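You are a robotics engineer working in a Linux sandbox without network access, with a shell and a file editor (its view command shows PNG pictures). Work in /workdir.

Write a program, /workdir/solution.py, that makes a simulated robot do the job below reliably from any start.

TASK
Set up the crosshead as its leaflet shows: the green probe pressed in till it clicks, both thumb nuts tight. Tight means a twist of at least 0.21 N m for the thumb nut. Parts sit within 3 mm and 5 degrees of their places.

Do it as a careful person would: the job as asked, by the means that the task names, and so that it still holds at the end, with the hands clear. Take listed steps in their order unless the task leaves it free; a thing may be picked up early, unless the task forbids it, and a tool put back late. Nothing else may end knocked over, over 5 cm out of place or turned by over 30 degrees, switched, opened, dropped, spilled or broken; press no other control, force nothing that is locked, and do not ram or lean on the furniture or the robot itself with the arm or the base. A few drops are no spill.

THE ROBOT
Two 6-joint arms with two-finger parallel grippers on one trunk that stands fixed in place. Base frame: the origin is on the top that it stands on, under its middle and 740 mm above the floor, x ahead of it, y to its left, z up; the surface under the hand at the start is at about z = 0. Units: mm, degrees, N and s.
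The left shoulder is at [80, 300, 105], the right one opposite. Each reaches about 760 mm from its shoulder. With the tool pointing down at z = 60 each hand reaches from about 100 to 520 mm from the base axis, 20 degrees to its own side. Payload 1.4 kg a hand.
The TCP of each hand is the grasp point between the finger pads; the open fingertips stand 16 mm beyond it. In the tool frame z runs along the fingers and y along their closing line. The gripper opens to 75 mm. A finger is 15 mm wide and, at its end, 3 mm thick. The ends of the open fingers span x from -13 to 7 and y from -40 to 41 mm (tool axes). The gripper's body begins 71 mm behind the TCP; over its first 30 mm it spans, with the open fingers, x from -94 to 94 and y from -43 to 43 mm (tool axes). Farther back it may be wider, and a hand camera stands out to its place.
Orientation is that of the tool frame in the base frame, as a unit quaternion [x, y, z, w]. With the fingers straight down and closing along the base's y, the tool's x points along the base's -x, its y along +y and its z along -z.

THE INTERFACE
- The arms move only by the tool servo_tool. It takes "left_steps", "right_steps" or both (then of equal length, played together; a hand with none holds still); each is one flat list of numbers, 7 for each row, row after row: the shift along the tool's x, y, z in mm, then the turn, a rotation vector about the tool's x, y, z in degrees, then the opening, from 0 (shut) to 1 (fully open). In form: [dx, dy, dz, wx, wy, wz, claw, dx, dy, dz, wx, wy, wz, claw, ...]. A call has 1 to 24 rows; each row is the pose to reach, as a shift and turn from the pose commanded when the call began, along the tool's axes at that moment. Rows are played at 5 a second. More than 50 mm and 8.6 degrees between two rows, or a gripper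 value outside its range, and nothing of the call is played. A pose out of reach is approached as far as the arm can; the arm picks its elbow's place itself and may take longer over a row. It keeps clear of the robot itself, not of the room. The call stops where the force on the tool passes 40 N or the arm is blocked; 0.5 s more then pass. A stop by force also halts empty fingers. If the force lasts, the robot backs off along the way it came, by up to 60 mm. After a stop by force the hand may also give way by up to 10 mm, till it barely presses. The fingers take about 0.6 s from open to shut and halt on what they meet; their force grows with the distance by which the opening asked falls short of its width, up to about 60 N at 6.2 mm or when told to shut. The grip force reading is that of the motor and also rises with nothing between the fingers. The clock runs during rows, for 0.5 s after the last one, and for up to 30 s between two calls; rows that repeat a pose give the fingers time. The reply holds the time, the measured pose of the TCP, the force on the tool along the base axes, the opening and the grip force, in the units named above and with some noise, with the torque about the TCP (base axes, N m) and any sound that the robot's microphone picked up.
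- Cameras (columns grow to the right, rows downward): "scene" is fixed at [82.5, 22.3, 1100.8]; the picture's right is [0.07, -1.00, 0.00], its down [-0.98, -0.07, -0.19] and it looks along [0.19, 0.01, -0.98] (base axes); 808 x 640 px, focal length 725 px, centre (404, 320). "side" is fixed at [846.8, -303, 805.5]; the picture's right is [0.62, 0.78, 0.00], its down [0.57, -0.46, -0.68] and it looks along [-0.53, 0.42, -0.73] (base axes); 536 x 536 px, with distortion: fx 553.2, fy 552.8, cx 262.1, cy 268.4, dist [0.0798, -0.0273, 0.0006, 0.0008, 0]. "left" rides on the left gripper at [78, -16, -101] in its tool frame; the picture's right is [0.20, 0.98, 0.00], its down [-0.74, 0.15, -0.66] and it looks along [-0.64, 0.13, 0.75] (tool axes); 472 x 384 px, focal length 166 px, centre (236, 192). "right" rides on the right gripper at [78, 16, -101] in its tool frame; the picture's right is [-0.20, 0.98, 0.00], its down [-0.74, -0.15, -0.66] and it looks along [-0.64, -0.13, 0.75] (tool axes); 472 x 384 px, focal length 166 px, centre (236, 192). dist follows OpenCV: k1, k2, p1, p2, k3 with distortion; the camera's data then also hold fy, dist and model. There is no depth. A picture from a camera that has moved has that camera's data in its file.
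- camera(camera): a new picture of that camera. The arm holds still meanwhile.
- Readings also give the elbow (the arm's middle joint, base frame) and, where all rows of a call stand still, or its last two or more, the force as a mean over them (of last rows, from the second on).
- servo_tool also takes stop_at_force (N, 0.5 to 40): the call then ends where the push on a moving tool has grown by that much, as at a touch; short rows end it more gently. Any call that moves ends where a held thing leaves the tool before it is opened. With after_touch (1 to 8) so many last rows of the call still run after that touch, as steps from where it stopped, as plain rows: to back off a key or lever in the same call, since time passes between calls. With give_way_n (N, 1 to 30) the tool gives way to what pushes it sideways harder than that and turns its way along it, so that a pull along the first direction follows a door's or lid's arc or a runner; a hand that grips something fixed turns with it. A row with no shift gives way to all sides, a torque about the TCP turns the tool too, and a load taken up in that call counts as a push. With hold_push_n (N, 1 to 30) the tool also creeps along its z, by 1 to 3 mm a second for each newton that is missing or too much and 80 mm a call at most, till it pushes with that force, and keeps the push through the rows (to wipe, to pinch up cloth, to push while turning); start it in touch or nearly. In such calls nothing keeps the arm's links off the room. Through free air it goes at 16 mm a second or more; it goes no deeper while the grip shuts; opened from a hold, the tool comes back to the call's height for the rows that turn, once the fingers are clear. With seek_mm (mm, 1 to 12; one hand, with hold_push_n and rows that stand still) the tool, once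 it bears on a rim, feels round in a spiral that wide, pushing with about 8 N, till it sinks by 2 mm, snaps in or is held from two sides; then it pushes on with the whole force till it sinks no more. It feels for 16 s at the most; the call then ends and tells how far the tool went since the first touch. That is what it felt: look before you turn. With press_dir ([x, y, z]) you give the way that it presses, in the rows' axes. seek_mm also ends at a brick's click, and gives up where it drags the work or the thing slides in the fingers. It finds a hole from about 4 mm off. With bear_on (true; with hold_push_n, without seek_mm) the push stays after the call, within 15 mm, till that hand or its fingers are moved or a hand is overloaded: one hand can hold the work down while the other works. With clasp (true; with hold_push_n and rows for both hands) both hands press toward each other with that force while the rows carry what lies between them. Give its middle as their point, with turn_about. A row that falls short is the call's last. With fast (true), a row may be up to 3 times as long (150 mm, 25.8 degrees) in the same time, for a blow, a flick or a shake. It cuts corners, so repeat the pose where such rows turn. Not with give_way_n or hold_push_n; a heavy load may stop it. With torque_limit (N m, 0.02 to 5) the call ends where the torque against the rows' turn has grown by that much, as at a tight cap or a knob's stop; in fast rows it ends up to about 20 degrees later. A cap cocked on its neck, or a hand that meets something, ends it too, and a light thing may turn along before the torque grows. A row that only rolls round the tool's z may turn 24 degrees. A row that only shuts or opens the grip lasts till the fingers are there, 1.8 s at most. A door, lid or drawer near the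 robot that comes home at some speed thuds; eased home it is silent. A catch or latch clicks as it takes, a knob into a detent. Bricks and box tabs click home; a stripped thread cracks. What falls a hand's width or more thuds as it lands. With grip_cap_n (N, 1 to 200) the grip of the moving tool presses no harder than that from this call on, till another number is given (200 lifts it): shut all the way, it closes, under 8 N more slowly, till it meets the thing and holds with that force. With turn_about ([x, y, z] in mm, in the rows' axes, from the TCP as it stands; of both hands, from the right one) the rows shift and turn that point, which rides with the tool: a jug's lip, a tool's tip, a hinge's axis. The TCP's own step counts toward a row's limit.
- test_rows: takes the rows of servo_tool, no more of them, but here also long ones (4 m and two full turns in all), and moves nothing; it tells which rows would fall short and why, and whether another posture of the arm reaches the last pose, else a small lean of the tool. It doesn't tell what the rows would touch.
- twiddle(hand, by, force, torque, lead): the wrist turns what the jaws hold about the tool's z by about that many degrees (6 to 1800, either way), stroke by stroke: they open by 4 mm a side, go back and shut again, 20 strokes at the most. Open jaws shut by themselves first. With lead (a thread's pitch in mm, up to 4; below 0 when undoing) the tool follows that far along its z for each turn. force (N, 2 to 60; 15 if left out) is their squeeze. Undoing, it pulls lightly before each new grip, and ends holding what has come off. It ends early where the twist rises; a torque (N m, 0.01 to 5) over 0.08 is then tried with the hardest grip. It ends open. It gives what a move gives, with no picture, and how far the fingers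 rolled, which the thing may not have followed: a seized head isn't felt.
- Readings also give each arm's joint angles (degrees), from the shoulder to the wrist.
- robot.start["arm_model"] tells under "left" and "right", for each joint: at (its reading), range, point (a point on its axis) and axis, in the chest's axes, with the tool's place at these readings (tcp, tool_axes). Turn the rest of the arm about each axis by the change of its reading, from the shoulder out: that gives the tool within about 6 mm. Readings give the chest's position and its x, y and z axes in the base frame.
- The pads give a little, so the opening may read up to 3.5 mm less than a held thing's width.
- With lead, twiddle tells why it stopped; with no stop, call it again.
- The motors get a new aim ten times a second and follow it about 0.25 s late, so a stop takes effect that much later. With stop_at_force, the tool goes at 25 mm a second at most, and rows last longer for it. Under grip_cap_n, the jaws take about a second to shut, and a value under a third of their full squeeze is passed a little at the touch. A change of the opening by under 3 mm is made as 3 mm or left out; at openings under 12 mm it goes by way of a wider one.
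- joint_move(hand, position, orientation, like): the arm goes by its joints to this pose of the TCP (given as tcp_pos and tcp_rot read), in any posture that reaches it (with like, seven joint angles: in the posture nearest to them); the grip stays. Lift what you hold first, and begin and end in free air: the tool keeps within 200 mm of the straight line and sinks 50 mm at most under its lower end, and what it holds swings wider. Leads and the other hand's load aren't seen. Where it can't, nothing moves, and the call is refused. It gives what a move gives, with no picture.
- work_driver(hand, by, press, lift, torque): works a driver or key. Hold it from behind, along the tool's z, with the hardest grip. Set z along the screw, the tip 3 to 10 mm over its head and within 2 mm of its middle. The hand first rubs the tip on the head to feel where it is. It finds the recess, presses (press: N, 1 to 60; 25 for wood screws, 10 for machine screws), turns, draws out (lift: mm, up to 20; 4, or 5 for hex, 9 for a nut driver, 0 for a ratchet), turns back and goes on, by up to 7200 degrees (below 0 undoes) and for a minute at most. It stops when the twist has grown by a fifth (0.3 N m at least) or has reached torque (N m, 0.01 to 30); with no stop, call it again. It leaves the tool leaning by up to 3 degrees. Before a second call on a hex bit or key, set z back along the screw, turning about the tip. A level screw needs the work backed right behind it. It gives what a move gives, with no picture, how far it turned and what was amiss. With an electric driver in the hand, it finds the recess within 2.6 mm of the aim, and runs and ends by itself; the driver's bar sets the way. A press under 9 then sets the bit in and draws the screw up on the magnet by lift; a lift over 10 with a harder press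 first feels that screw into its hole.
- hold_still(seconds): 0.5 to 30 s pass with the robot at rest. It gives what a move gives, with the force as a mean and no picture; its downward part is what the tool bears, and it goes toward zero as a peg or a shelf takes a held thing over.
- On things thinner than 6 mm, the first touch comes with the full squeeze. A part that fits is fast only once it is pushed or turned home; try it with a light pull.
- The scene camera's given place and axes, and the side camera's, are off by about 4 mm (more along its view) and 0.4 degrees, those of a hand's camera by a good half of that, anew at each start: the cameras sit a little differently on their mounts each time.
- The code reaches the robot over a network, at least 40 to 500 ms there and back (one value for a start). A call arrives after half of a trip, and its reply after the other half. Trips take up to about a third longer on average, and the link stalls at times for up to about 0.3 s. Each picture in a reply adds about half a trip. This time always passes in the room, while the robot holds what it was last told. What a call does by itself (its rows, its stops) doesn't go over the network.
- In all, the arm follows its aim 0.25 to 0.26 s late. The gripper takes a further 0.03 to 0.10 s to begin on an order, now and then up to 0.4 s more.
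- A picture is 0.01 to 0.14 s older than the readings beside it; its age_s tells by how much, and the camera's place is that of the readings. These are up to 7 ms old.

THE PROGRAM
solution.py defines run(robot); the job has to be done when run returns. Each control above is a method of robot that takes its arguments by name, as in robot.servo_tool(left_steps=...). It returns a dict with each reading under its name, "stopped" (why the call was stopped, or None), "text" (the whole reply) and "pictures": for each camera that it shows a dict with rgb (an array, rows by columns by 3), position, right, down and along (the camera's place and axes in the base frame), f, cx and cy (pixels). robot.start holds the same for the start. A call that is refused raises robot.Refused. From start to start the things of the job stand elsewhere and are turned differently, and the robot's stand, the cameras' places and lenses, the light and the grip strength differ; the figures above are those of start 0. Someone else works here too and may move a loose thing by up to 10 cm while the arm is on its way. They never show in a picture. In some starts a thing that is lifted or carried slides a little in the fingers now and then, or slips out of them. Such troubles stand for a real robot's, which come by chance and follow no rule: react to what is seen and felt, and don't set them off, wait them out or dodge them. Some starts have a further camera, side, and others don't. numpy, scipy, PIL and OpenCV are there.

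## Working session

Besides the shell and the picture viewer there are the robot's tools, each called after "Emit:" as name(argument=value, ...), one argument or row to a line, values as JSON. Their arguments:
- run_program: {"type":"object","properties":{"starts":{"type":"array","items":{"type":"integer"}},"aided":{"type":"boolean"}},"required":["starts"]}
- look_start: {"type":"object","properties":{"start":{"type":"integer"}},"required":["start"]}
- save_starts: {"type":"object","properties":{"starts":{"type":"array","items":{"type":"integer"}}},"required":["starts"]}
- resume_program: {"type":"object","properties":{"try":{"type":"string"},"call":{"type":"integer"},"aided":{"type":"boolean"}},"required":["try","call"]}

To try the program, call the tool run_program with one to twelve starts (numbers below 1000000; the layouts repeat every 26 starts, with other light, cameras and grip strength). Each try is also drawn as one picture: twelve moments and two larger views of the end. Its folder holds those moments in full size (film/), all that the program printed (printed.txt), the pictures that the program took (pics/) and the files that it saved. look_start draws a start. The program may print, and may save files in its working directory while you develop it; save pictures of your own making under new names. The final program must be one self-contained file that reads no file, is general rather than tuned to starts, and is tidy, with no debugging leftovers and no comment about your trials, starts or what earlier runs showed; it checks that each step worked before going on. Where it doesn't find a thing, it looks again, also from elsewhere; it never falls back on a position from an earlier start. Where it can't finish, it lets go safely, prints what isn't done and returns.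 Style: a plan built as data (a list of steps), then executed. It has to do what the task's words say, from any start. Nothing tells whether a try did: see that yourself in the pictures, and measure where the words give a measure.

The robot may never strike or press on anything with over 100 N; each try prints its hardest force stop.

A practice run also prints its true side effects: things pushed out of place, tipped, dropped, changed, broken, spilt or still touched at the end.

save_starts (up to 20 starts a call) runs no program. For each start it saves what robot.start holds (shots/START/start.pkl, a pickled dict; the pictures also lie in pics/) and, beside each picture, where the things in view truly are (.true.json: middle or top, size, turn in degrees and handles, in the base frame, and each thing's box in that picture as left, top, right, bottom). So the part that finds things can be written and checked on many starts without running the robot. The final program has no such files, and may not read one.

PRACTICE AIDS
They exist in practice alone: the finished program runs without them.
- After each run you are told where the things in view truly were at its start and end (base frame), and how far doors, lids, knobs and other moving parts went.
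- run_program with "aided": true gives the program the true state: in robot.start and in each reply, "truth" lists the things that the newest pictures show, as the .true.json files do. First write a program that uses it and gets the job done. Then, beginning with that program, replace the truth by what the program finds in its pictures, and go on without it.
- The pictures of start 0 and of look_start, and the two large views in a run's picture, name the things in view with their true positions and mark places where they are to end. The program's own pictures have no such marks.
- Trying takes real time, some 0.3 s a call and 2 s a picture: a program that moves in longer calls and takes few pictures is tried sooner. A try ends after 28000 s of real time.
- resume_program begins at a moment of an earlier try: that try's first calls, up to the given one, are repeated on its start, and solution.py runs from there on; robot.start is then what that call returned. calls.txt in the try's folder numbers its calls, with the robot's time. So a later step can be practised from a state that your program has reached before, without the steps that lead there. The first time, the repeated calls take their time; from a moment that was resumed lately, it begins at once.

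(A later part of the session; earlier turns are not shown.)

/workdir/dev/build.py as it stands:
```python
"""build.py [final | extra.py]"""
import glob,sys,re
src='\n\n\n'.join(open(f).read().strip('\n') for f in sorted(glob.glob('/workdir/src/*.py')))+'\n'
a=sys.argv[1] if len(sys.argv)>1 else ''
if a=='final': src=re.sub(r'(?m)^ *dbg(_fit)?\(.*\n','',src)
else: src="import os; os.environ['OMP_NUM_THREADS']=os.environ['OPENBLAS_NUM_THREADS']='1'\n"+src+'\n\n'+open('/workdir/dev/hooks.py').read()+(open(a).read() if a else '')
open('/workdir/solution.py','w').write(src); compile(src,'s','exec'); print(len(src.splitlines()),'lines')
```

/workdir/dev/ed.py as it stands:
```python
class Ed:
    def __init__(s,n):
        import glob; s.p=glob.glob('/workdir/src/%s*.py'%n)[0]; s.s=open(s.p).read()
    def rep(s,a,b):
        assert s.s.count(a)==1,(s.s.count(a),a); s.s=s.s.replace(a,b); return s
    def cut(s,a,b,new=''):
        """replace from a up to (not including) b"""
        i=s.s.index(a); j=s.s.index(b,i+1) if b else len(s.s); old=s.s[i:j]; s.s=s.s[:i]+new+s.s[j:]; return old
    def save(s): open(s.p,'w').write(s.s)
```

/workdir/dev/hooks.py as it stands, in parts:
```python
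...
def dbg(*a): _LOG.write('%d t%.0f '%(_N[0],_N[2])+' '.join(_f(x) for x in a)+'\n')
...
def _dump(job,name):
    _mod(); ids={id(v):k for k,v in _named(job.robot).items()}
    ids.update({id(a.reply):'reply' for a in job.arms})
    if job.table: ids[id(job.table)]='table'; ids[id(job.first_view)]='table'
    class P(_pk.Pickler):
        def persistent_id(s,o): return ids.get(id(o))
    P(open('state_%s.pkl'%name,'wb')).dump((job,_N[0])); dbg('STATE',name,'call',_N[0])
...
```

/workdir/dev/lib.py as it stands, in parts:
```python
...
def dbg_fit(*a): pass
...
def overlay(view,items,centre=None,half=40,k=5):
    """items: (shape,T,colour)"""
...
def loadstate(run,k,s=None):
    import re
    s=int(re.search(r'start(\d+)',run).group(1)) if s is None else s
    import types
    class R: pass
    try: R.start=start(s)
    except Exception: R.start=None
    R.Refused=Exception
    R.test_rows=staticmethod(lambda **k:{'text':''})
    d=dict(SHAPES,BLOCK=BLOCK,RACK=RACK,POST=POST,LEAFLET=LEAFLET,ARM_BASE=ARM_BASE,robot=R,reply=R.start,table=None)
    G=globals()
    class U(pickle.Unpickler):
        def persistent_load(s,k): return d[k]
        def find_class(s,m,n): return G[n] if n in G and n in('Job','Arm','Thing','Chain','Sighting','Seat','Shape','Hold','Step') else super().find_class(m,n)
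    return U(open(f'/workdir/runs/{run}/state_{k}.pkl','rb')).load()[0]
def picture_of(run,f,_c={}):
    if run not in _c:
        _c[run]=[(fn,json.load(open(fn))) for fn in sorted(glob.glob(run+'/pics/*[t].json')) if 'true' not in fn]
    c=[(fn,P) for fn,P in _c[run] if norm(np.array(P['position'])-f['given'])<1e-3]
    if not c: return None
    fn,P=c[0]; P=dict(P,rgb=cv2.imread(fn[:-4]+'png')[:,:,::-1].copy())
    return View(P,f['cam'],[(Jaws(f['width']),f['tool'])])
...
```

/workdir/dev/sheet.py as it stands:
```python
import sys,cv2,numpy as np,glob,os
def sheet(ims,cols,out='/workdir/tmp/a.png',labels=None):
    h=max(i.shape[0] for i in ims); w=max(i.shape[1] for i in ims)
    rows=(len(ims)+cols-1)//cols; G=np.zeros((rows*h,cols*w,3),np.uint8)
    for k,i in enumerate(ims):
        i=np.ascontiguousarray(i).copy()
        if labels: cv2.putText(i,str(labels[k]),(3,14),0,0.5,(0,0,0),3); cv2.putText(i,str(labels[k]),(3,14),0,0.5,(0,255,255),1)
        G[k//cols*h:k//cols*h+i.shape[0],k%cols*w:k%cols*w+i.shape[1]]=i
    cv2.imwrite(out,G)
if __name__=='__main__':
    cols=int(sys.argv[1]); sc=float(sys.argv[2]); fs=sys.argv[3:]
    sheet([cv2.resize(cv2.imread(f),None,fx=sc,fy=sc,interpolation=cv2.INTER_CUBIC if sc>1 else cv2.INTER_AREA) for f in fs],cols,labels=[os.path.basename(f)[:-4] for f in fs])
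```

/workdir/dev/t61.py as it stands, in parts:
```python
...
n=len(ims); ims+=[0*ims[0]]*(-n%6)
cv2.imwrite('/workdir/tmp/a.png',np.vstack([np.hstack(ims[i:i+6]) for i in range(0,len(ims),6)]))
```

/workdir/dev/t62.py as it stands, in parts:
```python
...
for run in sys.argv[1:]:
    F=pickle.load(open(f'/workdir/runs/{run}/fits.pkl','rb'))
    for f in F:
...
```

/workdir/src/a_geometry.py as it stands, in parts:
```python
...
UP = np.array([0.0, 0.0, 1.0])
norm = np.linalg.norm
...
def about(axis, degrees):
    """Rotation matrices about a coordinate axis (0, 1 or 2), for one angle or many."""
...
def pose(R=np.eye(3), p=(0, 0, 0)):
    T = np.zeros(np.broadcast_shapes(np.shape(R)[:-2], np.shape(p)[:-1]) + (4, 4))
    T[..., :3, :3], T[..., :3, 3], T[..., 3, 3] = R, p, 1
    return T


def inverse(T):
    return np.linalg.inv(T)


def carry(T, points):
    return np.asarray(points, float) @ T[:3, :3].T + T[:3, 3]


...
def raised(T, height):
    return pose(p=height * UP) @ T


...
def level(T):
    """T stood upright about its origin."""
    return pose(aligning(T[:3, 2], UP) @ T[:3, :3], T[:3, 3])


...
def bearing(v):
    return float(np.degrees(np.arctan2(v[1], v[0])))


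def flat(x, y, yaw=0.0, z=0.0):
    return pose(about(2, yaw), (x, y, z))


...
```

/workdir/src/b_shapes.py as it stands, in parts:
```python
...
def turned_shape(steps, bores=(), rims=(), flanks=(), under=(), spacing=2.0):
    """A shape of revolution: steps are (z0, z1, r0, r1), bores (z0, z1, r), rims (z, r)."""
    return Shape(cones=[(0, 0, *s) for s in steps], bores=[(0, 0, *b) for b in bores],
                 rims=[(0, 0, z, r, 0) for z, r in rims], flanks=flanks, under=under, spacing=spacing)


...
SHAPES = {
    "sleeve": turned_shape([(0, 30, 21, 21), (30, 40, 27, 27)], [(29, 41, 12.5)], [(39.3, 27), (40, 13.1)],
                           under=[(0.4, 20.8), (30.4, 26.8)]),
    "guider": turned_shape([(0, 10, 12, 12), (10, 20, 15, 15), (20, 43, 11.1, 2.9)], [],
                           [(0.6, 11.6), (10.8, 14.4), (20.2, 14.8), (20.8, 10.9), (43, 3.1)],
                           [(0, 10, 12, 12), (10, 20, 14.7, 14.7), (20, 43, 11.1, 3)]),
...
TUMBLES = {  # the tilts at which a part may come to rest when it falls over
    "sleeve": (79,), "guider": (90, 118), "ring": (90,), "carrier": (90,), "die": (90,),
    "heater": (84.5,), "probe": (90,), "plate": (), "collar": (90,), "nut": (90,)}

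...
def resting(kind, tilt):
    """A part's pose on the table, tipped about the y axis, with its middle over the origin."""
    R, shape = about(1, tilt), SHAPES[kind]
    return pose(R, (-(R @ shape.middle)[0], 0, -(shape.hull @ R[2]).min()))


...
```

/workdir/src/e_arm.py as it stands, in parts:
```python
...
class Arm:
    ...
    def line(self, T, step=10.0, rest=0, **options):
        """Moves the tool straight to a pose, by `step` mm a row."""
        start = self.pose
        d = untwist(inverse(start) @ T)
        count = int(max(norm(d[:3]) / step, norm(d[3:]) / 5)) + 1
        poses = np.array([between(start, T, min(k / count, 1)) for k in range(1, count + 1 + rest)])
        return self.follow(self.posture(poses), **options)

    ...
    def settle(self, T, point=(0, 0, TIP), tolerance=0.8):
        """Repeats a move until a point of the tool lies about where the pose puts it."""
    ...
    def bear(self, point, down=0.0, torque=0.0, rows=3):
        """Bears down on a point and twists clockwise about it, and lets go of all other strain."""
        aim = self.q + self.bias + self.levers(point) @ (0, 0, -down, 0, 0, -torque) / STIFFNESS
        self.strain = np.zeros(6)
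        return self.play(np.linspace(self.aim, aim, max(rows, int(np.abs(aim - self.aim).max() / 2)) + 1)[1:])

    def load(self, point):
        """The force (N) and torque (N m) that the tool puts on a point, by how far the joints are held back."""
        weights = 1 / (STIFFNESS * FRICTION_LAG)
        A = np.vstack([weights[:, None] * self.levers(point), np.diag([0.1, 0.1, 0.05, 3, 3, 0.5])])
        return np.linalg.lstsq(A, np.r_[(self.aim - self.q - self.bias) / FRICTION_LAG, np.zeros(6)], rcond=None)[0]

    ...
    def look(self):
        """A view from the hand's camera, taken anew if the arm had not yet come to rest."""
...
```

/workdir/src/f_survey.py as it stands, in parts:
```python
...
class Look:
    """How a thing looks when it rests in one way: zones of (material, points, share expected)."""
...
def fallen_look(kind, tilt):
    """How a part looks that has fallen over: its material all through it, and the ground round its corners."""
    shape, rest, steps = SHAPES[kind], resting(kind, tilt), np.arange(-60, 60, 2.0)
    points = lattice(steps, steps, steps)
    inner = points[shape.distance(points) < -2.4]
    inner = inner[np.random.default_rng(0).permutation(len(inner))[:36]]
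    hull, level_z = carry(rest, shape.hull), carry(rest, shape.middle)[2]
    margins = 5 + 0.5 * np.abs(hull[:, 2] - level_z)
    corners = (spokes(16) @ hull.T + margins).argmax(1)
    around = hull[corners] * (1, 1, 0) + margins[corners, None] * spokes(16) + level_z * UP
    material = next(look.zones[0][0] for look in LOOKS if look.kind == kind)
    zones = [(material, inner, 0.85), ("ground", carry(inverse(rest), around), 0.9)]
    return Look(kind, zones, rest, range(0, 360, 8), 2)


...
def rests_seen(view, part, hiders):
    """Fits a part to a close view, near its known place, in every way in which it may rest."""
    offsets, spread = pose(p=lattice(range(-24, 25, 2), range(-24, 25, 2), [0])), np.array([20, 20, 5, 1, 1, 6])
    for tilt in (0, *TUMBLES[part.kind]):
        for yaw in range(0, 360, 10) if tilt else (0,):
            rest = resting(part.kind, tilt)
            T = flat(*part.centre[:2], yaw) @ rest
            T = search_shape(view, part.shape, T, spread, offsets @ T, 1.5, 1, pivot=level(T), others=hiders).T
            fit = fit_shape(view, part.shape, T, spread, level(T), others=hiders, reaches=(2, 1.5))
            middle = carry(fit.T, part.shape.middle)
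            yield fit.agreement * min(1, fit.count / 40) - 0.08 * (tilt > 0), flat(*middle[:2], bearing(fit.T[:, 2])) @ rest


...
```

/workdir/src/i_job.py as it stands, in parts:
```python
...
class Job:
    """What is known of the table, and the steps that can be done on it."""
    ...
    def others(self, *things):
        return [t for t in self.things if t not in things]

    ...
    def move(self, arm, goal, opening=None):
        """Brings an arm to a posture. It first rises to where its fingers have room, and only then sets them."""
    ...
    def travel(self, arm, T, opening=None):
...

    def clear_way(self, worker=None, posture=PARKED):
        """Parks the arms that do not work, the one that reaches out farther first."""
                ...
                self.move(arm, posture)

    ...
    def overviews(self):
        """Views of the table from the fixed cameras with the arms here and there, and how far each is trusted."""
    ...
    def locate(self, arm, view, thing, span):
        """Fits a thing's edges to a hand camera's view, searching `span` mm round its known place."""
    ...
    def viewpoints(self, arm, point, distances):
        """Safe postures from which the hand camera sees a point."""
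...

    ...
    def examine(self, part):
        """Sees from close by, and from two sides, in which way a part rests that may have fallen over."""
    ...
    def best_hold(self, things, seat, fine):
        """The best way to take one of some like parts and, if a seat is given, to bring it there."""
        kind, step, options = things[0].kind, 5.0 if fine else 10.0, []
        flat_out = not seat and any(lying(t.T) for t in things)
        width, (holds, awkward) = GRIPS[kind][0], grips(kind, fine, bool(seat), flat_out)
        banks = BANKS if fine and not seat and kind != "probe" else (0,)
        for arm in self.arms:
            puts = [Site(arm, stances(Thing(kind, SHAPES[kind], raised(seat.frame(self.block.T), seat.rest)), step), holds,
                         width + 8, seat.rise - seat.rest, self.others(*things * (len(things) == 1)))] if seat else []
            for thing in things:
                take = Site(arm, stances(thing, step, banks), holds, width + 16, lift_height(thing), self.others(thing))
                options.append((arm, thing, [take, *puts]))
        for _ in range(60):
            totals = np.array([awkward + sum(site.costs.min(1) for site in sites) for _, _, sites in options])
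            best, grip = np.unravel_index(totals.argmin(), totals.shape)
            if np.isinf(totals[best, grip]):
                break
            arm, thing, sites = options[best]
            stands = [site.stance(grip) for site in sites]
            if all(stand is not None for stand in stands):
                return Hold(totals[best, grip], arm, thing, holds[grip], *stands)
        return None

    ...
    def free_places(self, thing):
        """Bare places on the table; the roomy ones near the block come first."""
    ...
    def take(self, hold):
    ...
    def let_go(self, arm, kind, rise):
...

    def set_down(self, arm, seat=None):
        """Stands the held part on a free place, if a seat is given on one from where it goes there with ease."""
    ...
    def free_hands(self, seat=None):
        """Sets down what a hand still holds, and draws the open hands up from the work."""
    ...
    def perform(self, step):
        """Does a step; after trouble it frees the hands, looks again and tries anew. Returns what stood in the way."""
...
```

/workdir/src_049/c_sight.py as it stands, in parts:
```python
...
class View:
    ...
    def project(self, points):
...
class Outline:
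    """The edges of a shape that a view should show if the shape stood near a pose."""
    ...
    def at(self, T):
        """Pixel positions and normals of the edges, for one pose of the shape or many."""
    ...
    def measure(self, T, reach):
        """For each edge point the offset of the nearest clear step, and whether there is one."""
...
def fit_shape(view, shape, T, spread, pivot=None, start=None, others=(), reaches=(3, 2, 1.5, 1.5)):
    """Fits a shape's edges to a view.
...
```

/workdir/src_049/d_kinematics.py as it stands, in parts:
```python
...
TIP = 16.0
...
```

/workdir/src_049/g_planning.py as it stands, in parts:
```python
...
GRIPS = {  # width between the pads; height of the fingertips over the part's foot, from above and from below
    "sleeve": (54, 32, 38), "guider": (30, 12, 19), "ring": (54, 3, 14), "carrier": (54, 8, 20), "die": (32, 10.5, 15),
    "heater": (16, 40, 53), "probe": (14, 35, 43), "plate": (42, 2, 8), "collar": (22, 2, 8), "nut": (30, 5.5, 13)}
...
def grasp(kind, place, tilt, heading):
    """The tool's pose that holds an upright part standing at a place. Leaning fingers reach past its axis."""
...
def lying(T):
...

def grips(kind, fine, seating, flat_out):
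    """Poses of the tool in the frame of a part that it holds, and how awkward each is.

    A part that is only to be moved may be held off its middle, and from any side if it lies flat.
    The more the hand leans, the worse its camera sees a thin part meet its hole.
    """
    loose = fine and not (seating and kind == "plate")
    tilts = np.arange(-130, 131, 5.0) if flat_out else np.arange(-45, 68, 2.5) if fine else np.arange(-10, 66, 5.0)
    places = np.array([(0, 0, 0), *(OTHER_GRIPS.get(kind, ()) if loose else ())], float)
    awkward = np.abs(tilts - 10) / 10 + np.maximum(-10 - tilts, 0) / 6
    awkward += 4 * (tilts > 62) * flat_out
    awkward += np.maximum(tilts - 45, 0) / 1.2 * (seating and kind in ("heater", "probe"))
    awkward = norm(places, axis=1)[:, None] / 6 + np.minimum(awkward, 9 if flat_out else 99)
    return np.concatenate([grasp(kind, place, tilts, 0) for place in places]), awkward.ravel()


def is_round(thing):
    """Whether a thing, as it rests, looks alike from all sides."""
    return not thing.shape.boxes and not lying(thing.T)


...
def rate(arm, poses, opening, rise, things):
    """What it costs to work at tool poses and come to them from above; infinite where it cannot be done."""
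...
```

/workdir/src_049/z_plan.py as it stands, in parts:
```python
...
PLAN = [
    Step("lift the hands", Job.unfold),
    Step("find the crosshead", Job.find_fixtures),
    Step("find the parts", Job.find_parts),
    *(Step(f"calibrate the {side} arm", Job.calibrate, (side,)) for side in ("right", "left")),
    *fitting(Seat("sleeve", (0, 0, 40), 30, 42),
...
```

```bash
cd /workdir/dev; cat > /tmp/e.py <<'E'
from ed import Ed
e=Ed('b_')
e.rep('''    "sleeve": (79,), "guider": (90, 118), "ring": (90,), "carrier": (90,), "die": (90,),
    "heater": (84.5,), "probe": (90,), "plate": (), "collar": (90,), "nut": (90,)}''','''    "sleeve": (79, 180), "guider": (90, 118), "ring": (90,), "carrier": (90, 180), "die": (90, 180),
    "heater": (84.5,), "probe": (90,), "plate": (), "collar": (90,), "nut": (90, 180)}''')
e.save()
e=Ed('g_')
e.rep('''def grips(kind, fine, seating, flat_out):
    """Poses of the tool in the frame of a part that it holds, and how awkward each is.

    A part that is only to be moved may be held off its middle, and from any side if it lies flat.
    The more the hand leans, the worse its camera sees a thin part meet its hole.
    """
    loose = fine and not (seating and kind == "plate")
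''','''def upside_down(T):
    return T[2, 2] < -0.7


def grips(things, fine, seating):
    """Poses of the tool in the frame of a part that it holds, and how awkward each is.

    A part that is only to be moved may be held off its middle, and from any side if it lies flat.
    One that is upside down is held so that it can be laid on its side.
    The more the hand leans, the worse its camera sees a thin part meet its hole.
    """
    kind, flat_out = things[0].kind, not seating and any(lying(t.T) for t in things)
    if flat_out and all(upside_down(t.T) for t in things):
        tilts = np.r_[135:156:2.5, 225:246:2.5]
        return grasp(kind, np.zeros(3), tilts, 0), np.abs(np.abs(tilts - 192) - 44) / 3
    loose = fine and not (seating and kind == "plate")
''')
e.rep("return not thing.shape.boxes and not lying(thing.T)","return not thing.shape.boxes and (upside_down(thing.T) or not lying(thing.T))")
e.save()
e=Ed('i_')
e.rep('''        flat_out = not seat and any(lying(t.T) for t in things)
        width, (holds, awkward) = GRIPS[kind][0], grips(kind, fine, bool(seat), flat_out)
''','''        width, (holds, awkward) = GRIPS[kind][0], grips(things, fine, bool(seat))
''')
e.save()
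e=Ed('f_')
e.rep("for yaw in range(0, 360, 10) if tilt else (0,):","for yaw in range(0, 360, 10) if tilt % 180 else (0,):")
e.rep('''    return Look(kind, zones, rest, range(0, 360, 8), 2)''','''    return Look(kind, zones, rest, range(0, 360, 8) if tilt < 180 else (0,), 2)''')
e.save()
E
PYTHONPATH=.:$PYTHONPATH python /tmp/e.py; cat > e11.py <<'E'
def _lay(job,thing,tilt,lo,hi,spare=12):
    global grips
    orig=grips; kind=thing.kind
    def g(things,fine,seating):
        t=np.arange(lo,hi+1,2.5); return grasp(kind,np.zeros(3),t,0),np.abs(t-lo)/2
    grips=g
    try: hold=job.best_hold([thing],None,False) or job.best_hold([thing],None,True)
    finally: grips=orig
    if not hold: dbg('NOHOLD',kind,tilt); return False
    job.take(hold); arm=hold.arm; rise=45
    places=job.free_places(thing); places=places[norm(places-arm.chain.base,axis=1)<600][:60]
    rests=[resting(kind,tilt-d)@flat(0,0,y) for y in (0,180) for d in range(0,spare+1,4)]
    rests=(pose(about(2,np.arange(0,360,20.0)))[:,None]@rests).reshape(-1,4,4)
    stands=pose(p=places[:,None])@rests
    costs=rate(arm,stands@inverse(arm.grip),GRIPS[kind][0]+8,rise,job.others(thing))
    costs+=np.abs(np.degrees(np.arccos(np.clip(stands[...,2,2],-1,1)))-tilt)*2
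    if np.isinf(costs.min()): dbg('NOPLACE',kind,tilt); job.set_down(arm); return False
    o=stands[costs<costs.min()+(8 if tilt<180 else 3)]; o=o[np.random.default_rng(1).permutation(len(o))][:25]; T=o[0]
    if tilt<180:
        def g2(things,fine,seating):
            t=np.r_[-130:-114:2.5,140:156:2.5]; return grasp(kind,np.zeros(3),t,0),0*t
        rated=[]
        for T in o:
            thing.T=T; grips=g2
            try: h=job.best_hold([thing],None,False)
            finally: grips=orig
            rated.append(h.cost if h else 99)
        T=o[np.argmin(rated)]; dbg('onward',min(rated))
    job.travel(arm,raised(T,rise)@inverse(arm.grip))
    arm.settle(raised(T,10)@inverse(arm.grip),arm.grip[:3,3])
    arm.line(raised(T,-2)@inverse(arm.grip),2,free=False)
    arm.bear(carry(arm.pose,TIP*UP)*(1,1,0),1.5)
    thing.T=flat(*carry(T,thing.shape.middle)[:2],bearing(T[:,2]))@resting(kind,tilt); job.let_go(arm,kind,rise); dbg('LAID',kind,tilt,T[:3,3]); return True
def _flip(job,thing):
    global grips
    kind=thing.kind
    if not _lay(job,thing,TUMBLES[kind][0],-35,-20): return
    job.clear_way(); job.examine(thing); dbg('NOW',kind,thing.T[2,2])
    if lying(thing.T) and not upside_down(thing.T):
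        _lay(job,thing,180,-130,-115,16) or _lay(job,thing,180,140,155,16)
def devrun(robot):
    job=Job(robot)
    for k in range(5): job.perform(PLAN[k])
    for kind in ('nut','carrier','die','sleeve'):
        try:
            _flip(job,min(job.loose(kind),key=lambda t:min(abs(norm(t.place-a.chain.base)-400) for a in job.arms)))
        except Trouble as e:
            dbg('TROUBLE',e); job.free_hands()
    _dump(job,'laid')
    for v in job.overviews(): pass
    for t in [t for t in job.things if not t.fixed and lying(t.T)]:
        arm=min(job.arms,key=lambda a:abs(norm(t.place-a.chain.base)-400)); job.clear_way(arm)
        q=job.viewpoints(arm,t.centre,(130,170))
        for k in np.random.default_rng(2).permutation(len(q))[:6]:
            try: job.move(arm,q[k],75); v=arm.look(); dbg_fit('view '+t.kind,v,t.shape,job.locate(arm,v,t,14),[])
            except Trouble as e: dbg('TROUBLE',e)
    job.clear_way(); _dump(job,'end')
E
cd ..; python dev/build.py dev/e11.py
```

```text
2329 lines
```

Emit:
run_program(
  starts=[1,4,9],
  aided=true,
)

```text
start 1: the program ran to its end; ended at 502 s after 239 calls; force stops 0; side effects: none; picture: runs/052_start1/film.png
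truly, at the start (base frame, mm): flow sleeve middle [488.0, 87.0, 20.0], turned 98.0 degrees; brass guider middle [169.0, 221.0, 22.0], turned 98.0 degrees; melt ring middle [482.0, 192.0, 8.0], turned 86.0 degrees; die carrier middle [404.0, 273.0, 11.0], turned -112.0 degrees; nosed die middle [452.0, 419.0, 13.0], turned 93.0 degrees; clamp plate middle [370.0, -29.0, 5.0], turned 26.0 degrees; thrust collar middle [209.0, -64.0, 5.0], turned 8.0 degrees; thrust collar middle [329.0, -263.0, 5.0], turned -31.0 degrees; cartridge heater middle [318.0, -167.0, 29.0], turned 149.0 degrees; cartridge heater middle [501.0, -10.0, 29.0], turned 106.0 degrees; cartridge heater middle [540.0, -47.0, 29.0], turned -94.0 degrees; cartridge heater middle [372.0, -157.0, 29.0], turned -88.0 degrees; thumb nut middle [151.0, 105.0, 7.0], turned -90.0 degrees; thumb nut middle [210.0, -119.0, 7.0], turned -153.0 degrees; heat probe middle [470.0, -5.0, 45.0], turned -90.0 degrees; crosshead leaflet middle [675.0, 164.0, 133.0], turned -91.0 degrees
truly, at the end (base frame, mm):

start 4: the program ran to its end; ended at 487 s after 246 calls; force stops 0; side effects: none; picture: runs/052_start4/film.png
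truly, at the start (base frame, mm): flow sleeve middle [173.0, -169.0, 20.0], turned 45.0 degrees; brass guider middle [466.0, 116.0, 22.0], turned -100.0 degrees; melt ring middle [464.0, -92.0, 8.0], turned 154.0 degrees; die carrier middle [248.0, 129.0, 11.0], turned -57.0 degrees; nosed die middle [139.0, -50.0, 13.0], turned 78.0 degrees; clamp plate middle [488.0, -562.0, 5.0], turned -147.0 degrees; thrust collar middle [361.0, -53.0, 5.0], turned 89.0 degrees; thrust collar middle [313.0, -321.0, 5.0], turned -44.0 degrees; cartridge heater middle [170.0, -255.0, 29.0], turned -1.0 degrees; cartridge heater middle [353.0, -353.0, 29.0], turned 2.0 degrees; cartridge heater middle [542.0, -228.0, 29.0], turned -32.0 degrees; cartridge heater middle [261.0, -372.0, 29.0], turned 33.0 degrees; thumb nut middle [480.0, -208.0, 7.0], turned 173.0 degrees; thumb nut middle [524.0, -364.0, 7.0], turned 151.0 degrees; heat probe middle [470.0, -305.0, 45.0], turned -90.0 degrees; tooling clipboard middle [650.0, 305.0, 6.0], turned -83.0 degrees
truly, at the end (base frame, mm):

start 9: the program ran to its end; ended at 532 s after 285 calls; force stops 0; side effects: none; picture: runs/052_start9/film.png
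truly, at the start (base frame, mm): flow sleeve middle [300.0, 284.0, 20.0], turned 17.0 degrees; brass guider middle [165.0, 278.0, 22.0], turned -13.0 degrees; melt ring middle [487.0, 237.0, 8.0], turned -67.0 degrees; die carrier middle [187.0, 367.0, 11.0], turned 101.0 degrees; nosed die middle [332.0, 460.0, 13.0], turned -120.0 degrees; clamp plate middle [293.0, -29.0, 5.0], turned 166.0 degrees; thrust collar middle [414.0, -272.0, 5.0], turned -7.0 degrees; thrust collar middle [580.0, -61.0, 5.0], turned -75.0 degrees; cartridge heater middle [443.0, 98.0, 29.0], turned 3.0 degrees; cartridge heater middle [571.0, -160.0, 29.0], turned -6.0 degrees; cartridge heater middle [575.0, -112.0, 29.0], turned 162.0 degrees; cartridge heater middle [528.0, 51.0, 29.0], turned -7.0 degrees; thumb nut middle [468.0, 142.0, 7.0], turned -64.0 degrees; thumb nut middle [135.0, -41.0, 7.0], turned -26.0 degrees; heat probe middle [470.0, -5.0, 45.0], turned -90.0 degrees; crosshead leaflet middle [664.0, 184.0, 133.0], turned -93.0 degrees
truly, at the end (base frame, mm):
```

```bash
cd /workdir; grep -E "LAID|NOHOLD|NOPLACE|TROUBLE| hold |NOW|onward|examined|#.* view" runs/052_start*/log.txt | cut -c10-150; for s in 1 4 9; do grep TRUTH runs/052_start$s/log.txt | awk '$NF>30' | cut -c1-90| tail -8; done
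```

```text
start1/log.txt:35 t80 hold nut left 5.09 tilt -30 [-3.25  0.    9.25] -100 bank -0.00
start1/log.txt:43 t94 onward 99
start1/log.txt:51 t112 LAID nut 90 [316.43 362.34  13.84]
start1/log.txt:55 t124 examined nut 0.73 [309.24 363.24  15.  ] 90.00 -164.20
start1/log.txt:57 t128 examined nut 0.67 [309.62 363.31  15.  ] 90.00 -162.69
start1/log.txt:57 t128 NOW nut 0.00
start1/log.txt:57 t128 hold nut left 11.83 tilt -115 [-6.5   0.    8.02] 16 bank 0.00
start1/log.txt:73 t160 LAID nut 180 [251.81 -30.66  17.59]
start1/log.txt:73 t160 hold carrier left 4.50 tilt -30 [-3.25  0.   11.75] -260 bank 0.00
start1/log.txt:85 t180 onward 4.30
start1/log.txt:95 t199 LAID carrier 90 [230.24 446.27  26.04]
start1/log.txt:99 t214 examined carrier 0.63 [225.82 443.67  27.  ] 90.00 161.74
start1/log.txt:101 t219 examined carrier 0.59 [201.01 453.36  27.  ] 90.00 -20.75
start1/log.txt:101 t219 NOW carrier 0.00
start1/log.txt:101 t219 hold carrier left 7.40 tilt -125 [-5.38  0.   15.49] -18 bank 0.00
start1/log.txt:118 t250 LAID carrier 180 [341.17 359.02  25.54]
start1/log.txt:118 t250 hold die left 3.47 tilt -33 [-3.58  0.   14.53] -240 bank 0.00
start1/log.txt:130 t269 onward 7.03
start1/log.txt:137 t284 LAID die 90 [222.24 432.68  15.84]
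start1/log.txt:142 t299 examined die 0.41 [215.26 433.65  16.  ] 90.00 -89.52
start1/log.txt:144 t302 examined die 0.76 [215.98 416.09  16.  ] 90.00 81.36
start1/log.txt:144 t302 NOW die 0.00
start1/log.txt:145 t302 hold die left 13.23 tilt -120 [-6.    0.   10.24] -99 bank 0.00
start1/log.txt:148 t310 TROUBLE the die is not where it was seen
start1/log.txt:150 t314 hold sleeve left 2.73 tilt -35 [-3.92  0.   36.3 ] 80 bank -0.00
start1/log.txt:164 t335 onward 5.79
start1/log.txt:174 t355 LAID sleeve 79 [253.41 409.33  20.78]
start1/log.txt:178 t368 examined sleeve 0.56 [256.65 407.47  20.78] 79.00 -99.78
start1/log.txt:180 t373 examined sleeve 0.52 [258.35 406.37  20.78] 79.00 -100.54
start1/log.txt:180 t373 NOW sleeve 0.19
start1/log.txt:180 t373 hold sleeve left 13.09 tilt -115 [-6.5   0.   33.02] 80 bank 0.00
start1/log.txt:188 t388 TROUBLE the left hand was held back
start1/log.txt:203 t427 #33 view carrier agree 0.87 n 100
start1/log.txt:205 t433 #35 view carrier agree 0.59 n 98
start1/log.txt:207 t439 #37 view carrier agree 0.63 n 100
start1/log.txt:209 t441 #39 view carrier agree 0.76 n 108
start1/log.txt:211 t447 #41 view carrier agree 0.61 n 100
start1/log.txt:213 t449 #43 view carrier agree 0.64 n 100
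start1/log.txt:215 t454 #45 view sleeve agree 0.68 n 89
start1/log.txt:217 t457 #47 view sleeve agree 0.62 n 113
start1/log.txt:219 t460 #49 view sleeve agree 0.71 n 48
start1/log.txt:221 t463 #51 view sleeve agree 0.75 n 50
start1/log.txt:223 t468 #53 view sleeve agree 0.56 n 89
start1/log.txt:225 t470 #55 view sleeve agree 0.59 n 89
start1/log.txt:227 t476 #57 view nut agree 0.67 n 76
start1/log.txt:229 t478 #59 view nut agree 0.54 n 77
start1/log.txt:231 t483 #61 view nut agree 0.64 n 86
start1/log.txt:233 t488 #63 view nut agree 0.68 n 77
start1/log.txt:235 t492 #65 view nut agree 0.71 n 78
start1/log.txt:237 t495 #67 view nut agree 0.59 n 91
start4/log.txt:32 t72 hold nut right 14.03 tilt -20 [-2.07  0.    8.07] 80 bank -0.00
start4/log.txt:43 t93 NOPLACE nut 90
start4/log.txt:44 t95 TROUBLE the nut slipped out of the fingers
start4/log.txt:46 t98 hold carrier left 4.35 tilt -30 [-3.25  0.   11.75] -140 bank -0.00
start4/log.txt:62 t124 onward 2.24
start4/log.txt:70 t139 LAID carrier 90 [228.34  53.    26.04]
start4/log.txt:74 t152 examined carrier 0.77 [223.89  55.35  27.  ] 90.00 138.62
start4/log.txt:76 t155 examined carrier 0.76 [224.1   57.23  27.  ] 90.00 139.10
start4/log.txt:76 t155 NOW carrier 0.00
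start4/log.txt:76 t155 hold carrier right 4.00 tilt -128 [-5.03  0.   15.64] -41 bank 0.00
start4/log.txt:99 t198 LAID carrier 180 [371.44  59.48  25.54]
start4/log.txt:99 t198 hold die left 3.37 tilt -33 [-3.58  0.   14.53] 20 bank -0.00
start4/log.txt:113 t224 onward 5.89
start4/log.txt:120 t238 LAID die 90 [172.1   55.6   15.84]
start4/log.txt:125 t252 examined die 0.71 [168.66  50.82  16.  ] 90.00 160.79
start4/log.txt:127 t255 examined die 0.62 [167.79  54.48  16.  ] 90.00 161.76
start4/log.txt:127 t255 NOW die 0.00
start4/log.txt:127 t255 hold die right 7.12 tilt -120 [-6.    0.   10.24] -19 bank 0.00
start4/log.txt:149 t298 LAID die 180 [ 252.54 -480.92   27.3 ]
start4/log.txt:149 t298 hold sleeve right 2.21 tilt -35 [-3.92  0.   36.3 ] -230 bank 0.00
start4/log.txt:158 t313 onward 2.61
start4/log.txt:168 t331 LAID sleeve 79 [199.82  77.    20.78]
start4/log.txt:173 t345 examined sleeve 0.68 [194.19  76.67  20.78] 79.00 -121.07
start4/log.txt:175 t349 examined sleeve 0.63 [192.48  78.    20.78] 79.00 -122.02
start4/log.txt:175 t349 NOW sleeve 0.19
start4/log.txt:175 t349 hold sleeve left 10.09 tilt -115 [-6.5   0.   33.02] 59 bank 0.00
start4/log.txt:195 t383 LAID sleeve 180 [525.51  -0.    45.89]
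start4/log.txt:209 t420 #34 view carrier agree 0.93 n 96
start4/log.txt:211 t424 #36 view carrier agree 0.72 n 96
start4/log.txt:213 t428 #38 view carrier agree 0.74 n 101
start4/log.txt:215 t431 #40 view carrier agree 0.80 n 99
start4/log.txt:217 t434 #42 view carrier agree 0.71 n 108
start4/log.txt:219 t437 #44 view carrier agree 0.91 n 98
start4/log.txt:221 t440 #46 view sleeve agree 0.84 n 65
start4/log.txt:223 t442 #48 view sleeve agree 0.82 n 64
start4/log.txt:225 t444 #50 view sleeve agree 0.81 n 65
start4/log.txt:227 t446 #52 view sleeve agree 0.93 n 66
start4/log.txt:229 t449 #54 view sleeve agree 0.77 n 66
start4/log.txt:231 t452 #56 view sleeve agree 0.93 n 64
start4/log.txt:235 t465 #58 view die agree 0.67 n 54
start4/log.txt:237 t467 #60 view die agree 0.77 n 63
start4/log.txt:239 t470 #62 view die agree 0.66 n 54
start4/log.txt:241 t473 #64 view die agree 0.84 n 44
start4/log.txt:243 t478 #66 view die agree 0.64 n 49
start4/log.txt:245 t481 #68 view die agree 0.78 n 62
start9/log.txt:33 t77 hold nut right 4.58 tilt -30 [-3.25  0.    9.25] -40 bank -0.00
start9/log.txt:45 t98 onward 99
start9/log.txt:53 t114 LAID nut 90 [ 283.42 -114.07   13.84]
start9/log.txt:57 t127 examined nut 0.77 [ 280.   -118.32   15.  ] 90.00 -121.38
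start9/log.txt:59 t130 examined nut 0.81 [ 280.55 -114.87   15.  ] 90.00 -120.53
start9/log.txt:59 t130 NOW nut 0.00
start9/log.txt:59 t130 hold nut right 15.01 tilt -115 [-6.5   0.    8.02] 59 bank 0.00
start9/log.txt:75 t157 LAID nut 180 [130.34 181.9   17.59]
start9/log.txt:76 t157 hold carrier left 4.32 tilt -30 [-3.25  0.   11.75] 90 bank -0.00
start9/log.txt:104 t182 onward 2.15
start9/log.txt:114 t205 LAID carrier 90 [ 251.89 -160.73   26.04]
start9/log.txt:118 t218 examined carrier 0.75 [ 251.36 -152.57   27.  ] 90.00 99.22
start9/log.txt:120 t223 examined carrier 0.72 [ 249.02 -152.43   27.  ] 90.00 100.17
start9/log.txt:120 t223 NOW carrier 0.00
start9/log.txt:120 t223 hold carrier right 3.88 tilt -128 [-5.03  0.   15.64] -81 bank 0.00
start9/log.txt:140 t260 LAID carrier 180 [189.87 150.76  23.83]
start9/log.txt:140 t260 hold die left 3.19 tilt -33 [-3.58  0.   14.53] -230 bank -0.00
start9/log.txt:153 t284 onward 7.34
start9/log.txt:161 t299 LAID die 90 [372.24 402.68  15.84]
start9/log.txt:166 t314 examined die 0.59 [367.7  405.66  16.  ] 90.00 -95.30
start9/log.txt:168 t317 examined die 0.52 [365.77 401.68  16.  ] 90.00 -101.28
start9/log.txt:168 t317 NOW die 0.00
start9/log.txt:168 t317 hold die left 7.64 tilt -120 [-6.    0.   10.24] 85 bank 0.00
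start9/log.txt:190 t353 LAID die 180 [341.81 420.    27.  ]
start9/log.txt:190 t353 hold sleeve left 2.02 tilt -35 [-3.92  0.   36.3 ] -270 bank 0.00
start9/log.txt:203 t366 onward 2.34
start9/log.txt:214 t388 LAID sleeve 79 [ 283.41 -259.33   20.78]
start9/log.txt:218 t401 examined sleeve 0.47 [ 278.94 -256.99   20.78] 79.00 99.27
start9/log.txt:220 t405 examined sleeve 0.54 [ 279.34 -260.15   20.78] 79.00 100.00
start9/log.txt:220 t405 NOW sleeve 0.19
start9/log.txt:220 t405 hold sleeve right 9.85 tilt -115 [-6.5   0.   33.02] -80 bank 0.00
start9/log.txt:224 t411 TROUBLE the sleeve is not where it was seen
start9/log.txt:239 t449 #40 view carrier agree 0.67 n 100
start9/log.txt:241 t451 #42 view carrier agree 0.62 n 108
start9/log.txt:243 t454 #44 view carrier agree 0.85 n 89
start9/log.txt:245 t456 #46 view carrier agree 0.65 n 108
start9/log.txt:247 t459 #48 view carrier agree 0.58 n 106
start9/log.txt:249 t461 #50 view carrier agree 0.86 n 99
start9/log.txt:254 t476 #52 view die agree 0.82 n 61
start9/log.txt:256 t479 #54 view die agree 0.74 n 47
start9/log.txt:258 t482 #56 view die agree 0.63 n 54
start9/log.txt:260 t486 #58 view die agree 0.70 n 48
start9/log.txt:262 t490 #60 view die agree 0.61 n 53
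start9/log.txt:264 t492 #62 view die agree 0.52 n 58
start9/log.txt:269 t508 #64 view nut agree 0.70 n 76
start9/log.txt:273 t511 #66 view nut agree 0.91 n 68
start9/log.txt:275 t513 #68 view nut agree 0.79 n 79
start9/log.txt:277 t516 #70 view nut agree 0.81 n 76
start9/log.txt:279 t519 #72 view nut agree 0.94 n 80
start9/log.txt:283 t523 #74 view nut agree 0.74 n 75
55 t124 TRUTH thumb nut [304. 361.  14.] 90
65 t142 TRUTH thumb nut [303. 365.  48.] 90
74 t152 TRUTH die carrier [214.  57.  27.] 90
90 t183 TRUTH die carrier [216.  54.  70.] 91
57 t127 TRUTH thumb nut [ 263. -131.   14.] 90
67 t141 TRUTH thumb nut [ 264. -130.   47.] 90
81 t173 TRUTH thumb nut [113. 166.   7.] 180
118 t218 TRUTH die carrier [ 235. -149.   27.] 90
131 t241 TRUTH die carrier [ 233. -152.   74.] 91
```

```bash
cd /workdir/dev; cat > t63.py <<'E'
from lib import *
ims=[]
for kind in ('carrier','die','sleeve','nut'):
  row=[]
  for run in ('052_start4','052_start9','052_start1'):
    for f in pickle.load(open(f'/workdir/runs/{run}/fits.pkl','rb')):
        if f['tag']!='view '+kind or f['T'][2,2]>-0.9: continue
        v=picture_of('/workdir/runs/'+run,f)
        im=overlay(v,[],v.project(carry(f['T'],SHAPES[kind].middle)),32,3)
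        cv2.putText(im,f"{run[-1]} {f['i']} {f['agree']:.2f}",(3,15),0,.5,(255,255,255))
        row.append(im)
  ims+=(row+[0*row[0]]*16)[:16 if len(row)>8 else 8]
cv2.imwrite('/workdir/tmp/a.png',np.vstack([np.hstack(ims[i:i+8]) for i in range(0,len(ims),8)]))
E
python t63.py
```

```text
(no output)
```

View /workdir/tmp/a.png

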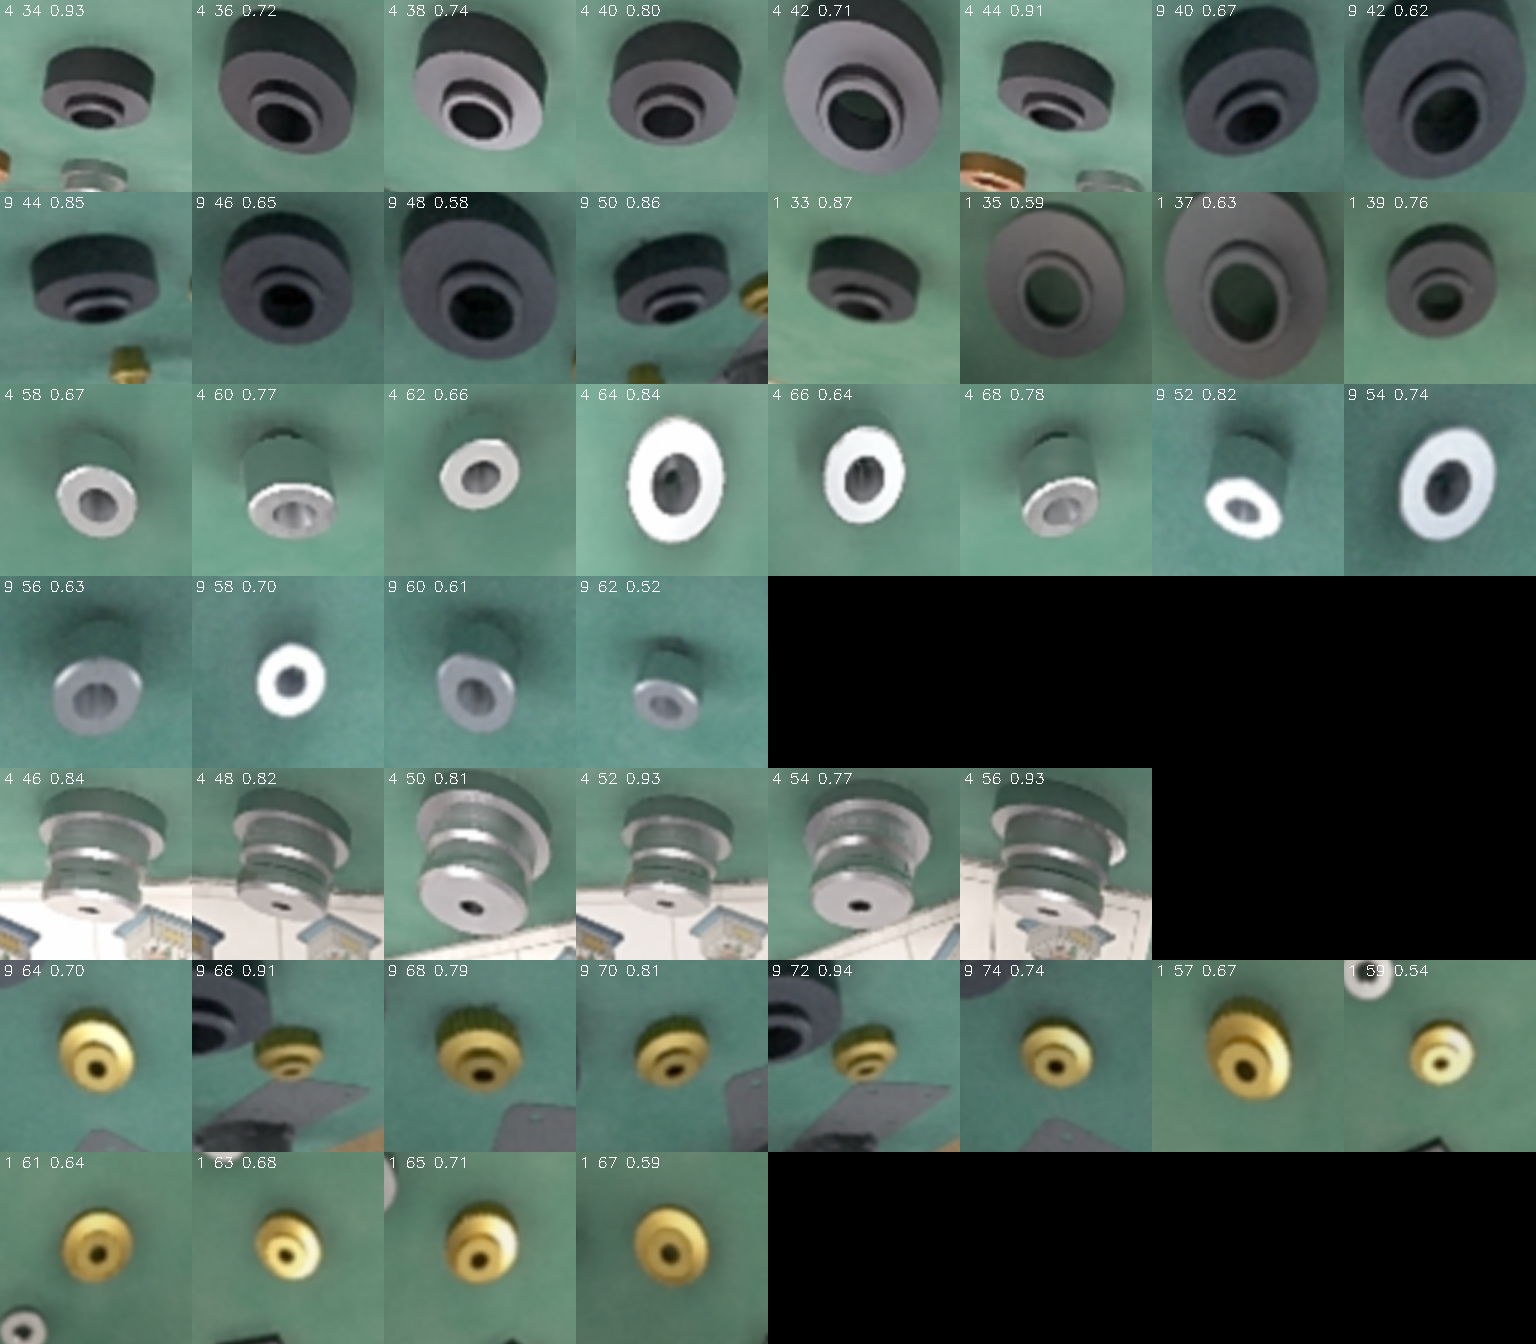

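```bash
cd /workdir/dev; cat > t64.py <<'E'
from lib import *
import sys
kind=sys.argv[1]
data=[]
for run in ('052_start4','052_start9','052_start1','047_start1'):
    for f in pickle.load(open(f'/workdir/runs/{run}/fits.pkl','rb')):
        if f['tag']=='view '+kind and f['T'][2,2]<-0.9: data.append((picture_of('/workdir/runs/'+run,f),f['T']))
def make(p):
    if kind=='nut': return turned_shape([(0,p[5],p[1],p[1]),(p[5],p[3],p[1],p[4]),(p[3],14,15,15)],[(-1,15,4)],[(p[3],p[4]),(13.7,14.5),(14.5,3.9)],[(p[3],13,14.5,14.5)],[(p[0],p[1]),(0,p[2])])
    if kind=='die': return turned_shape([(0,17,16,16),(17,26,9,9)],[(-1,8,p[3])],[(17,16),(26,8.6),(26,2.3)],under=[(p[0],p[1]),(p[2],p[3])])
    if kind=='carrier': return turned_shape([(0,5,15,15),(5,22,27,27)],[(-1,23,11.5),(12,23,16.5)],[(5.7,26.3),(21.7,26.7),(21.7,16.3)],[(5,22,26.6,26.6)],[(p[0],p[1]),(p[2],p[3])])
    if kind=='sleeve': return turned_shape([(0,30,21,21),(30,40,27,27)],[(29,41,12.5)],[(39.3,27),(40,13.1)],under=[(p[0],p[1]),(30.4,26.8),(p[2],p[3])])
p=np.array({'nut':[0.2,8,3.9,6,14.3,4],'die':[0.4,15.8,0,8],'carrier':[0.2,14.8,0,11.5],'sleeve':[0.4,20.8,0,3.5]}[kind],float)
def score(p,show=False):
    sh=make(p); r=[]
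    for v,T in data:
        sp=np.array([5,5,5,1,1,0]); f=fit_shape(v,sh,T,sp,level(T)); f=fit_shape(v,sh,f.T,sp,level(f.T),reaches=(2,1.5))
        o=Outline(v,sh,f.T); t,n,w=o.measure(f.T,1.5); e=((o.at(f.T)[0]-t)*n).sum(-1)
        r.append((np.mean(np.sqrt(w)*np.exp(-(e/0.5)**2)),f.agreement))
    if show: print(np.array(r)[:,1])
    return np.mean(r,0)[0]
best=score(p,True)
for step in (0.8,0.4,0.2,0.2):
    for i in range(len(p)):
        for d in (step,-step):
            while True:
                q=p.copy(); q[i]+=d; s=score(q)
                if s>best+0.001: p,best=q,s
                else: break
    print(kind,p,best,flush=True)
score(p,True)
E
for k in nut die carrier sleeve; do python t64.py $k > /tmp/t64_$k.txt 2>&1 & done; wait; cat /tmp/t64_*.txt
```

```text
[0.93 0.76 0.79 0.86 0.77 0.91 0.67 0.65 0.81 0.67 0.61 0.77 0.79 0.64 0.69 0.77 0.6  0.67]
carrier [ 1.8 14.8  0.  11.5] 0.6125643313318757
carrier [ 1.8 14.4  0.  11.1] 0.6635399753249622
carrier [ 2.  14.2  0.2 11.1] 0.6720077338615565
carrier [ 2.2 14.2  0.2 11.1] 0.6755112238125185
[0.83 0.81 0.8  0.82 0.83 0.93 0.78 0.73 0.82 0.73 0.73 0.81 0.84 0.88 0.85 0.82 0.78 0.82]
[0.73 0.82 0.53 0.91 0.49 0.81 0.79 0.8  0.71 0.77 0.71 0.45]
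die [ 1.2 15.8  0.   8. ] 0.5577158031490647
die [ 1.2 16.2  0.   8. ] 0.5671711835505981
die [ 1.2 16.2  0.   8. ] 0.5671711835505981
die [ 1.2 16.2  0.   8. ] 0.5671711835505981
[0.73 0.86 0.47 0.97 0.44 0.86 0.67 0.76 0.71 0.82 0.75 0.49]
[0.8  0.94 0.81 0.81 0.94 0.85 0.81 0.74 0.74 0.79 0.81 0.69 0.8  0.82 0.76]
nut [ 1.8  8.   3.9  6.  15.1  4. ] 0.6866473686149308
nut [ 2.2  8.   3.9  5.6 14.7  4. ] 0.7267355533586569
nut [ 2.2  7.8  3.7  5.6 14.9  4. ] 0.7457252631424981
nut [ 2.2  7.6  3.7  5.6 14.9  4. ] 0.7472455043578015
[0.91 0.86 0.88 0.94 0.92 0.93 0.92 0.91 0.74 0.9  0.9  0.7  0.9  0.89 0.75]
[0.81 0.9  0.71 0.95 0.78 0.91]
sleeve [-0.4 20.   1.6  3.5] 0.7952734299651502
sleeve [ 0.  19.6  1.6  3.5] 0.8247485131170639
sleeve [ 0.2 19.6  1.6  3.5] 0.8296994728748676
sleeve [ 0.2 19.6  1.6  3.5] 0.8296994728748676
[0.99 0.98 0.93 0.98 0.87 0.97]
```

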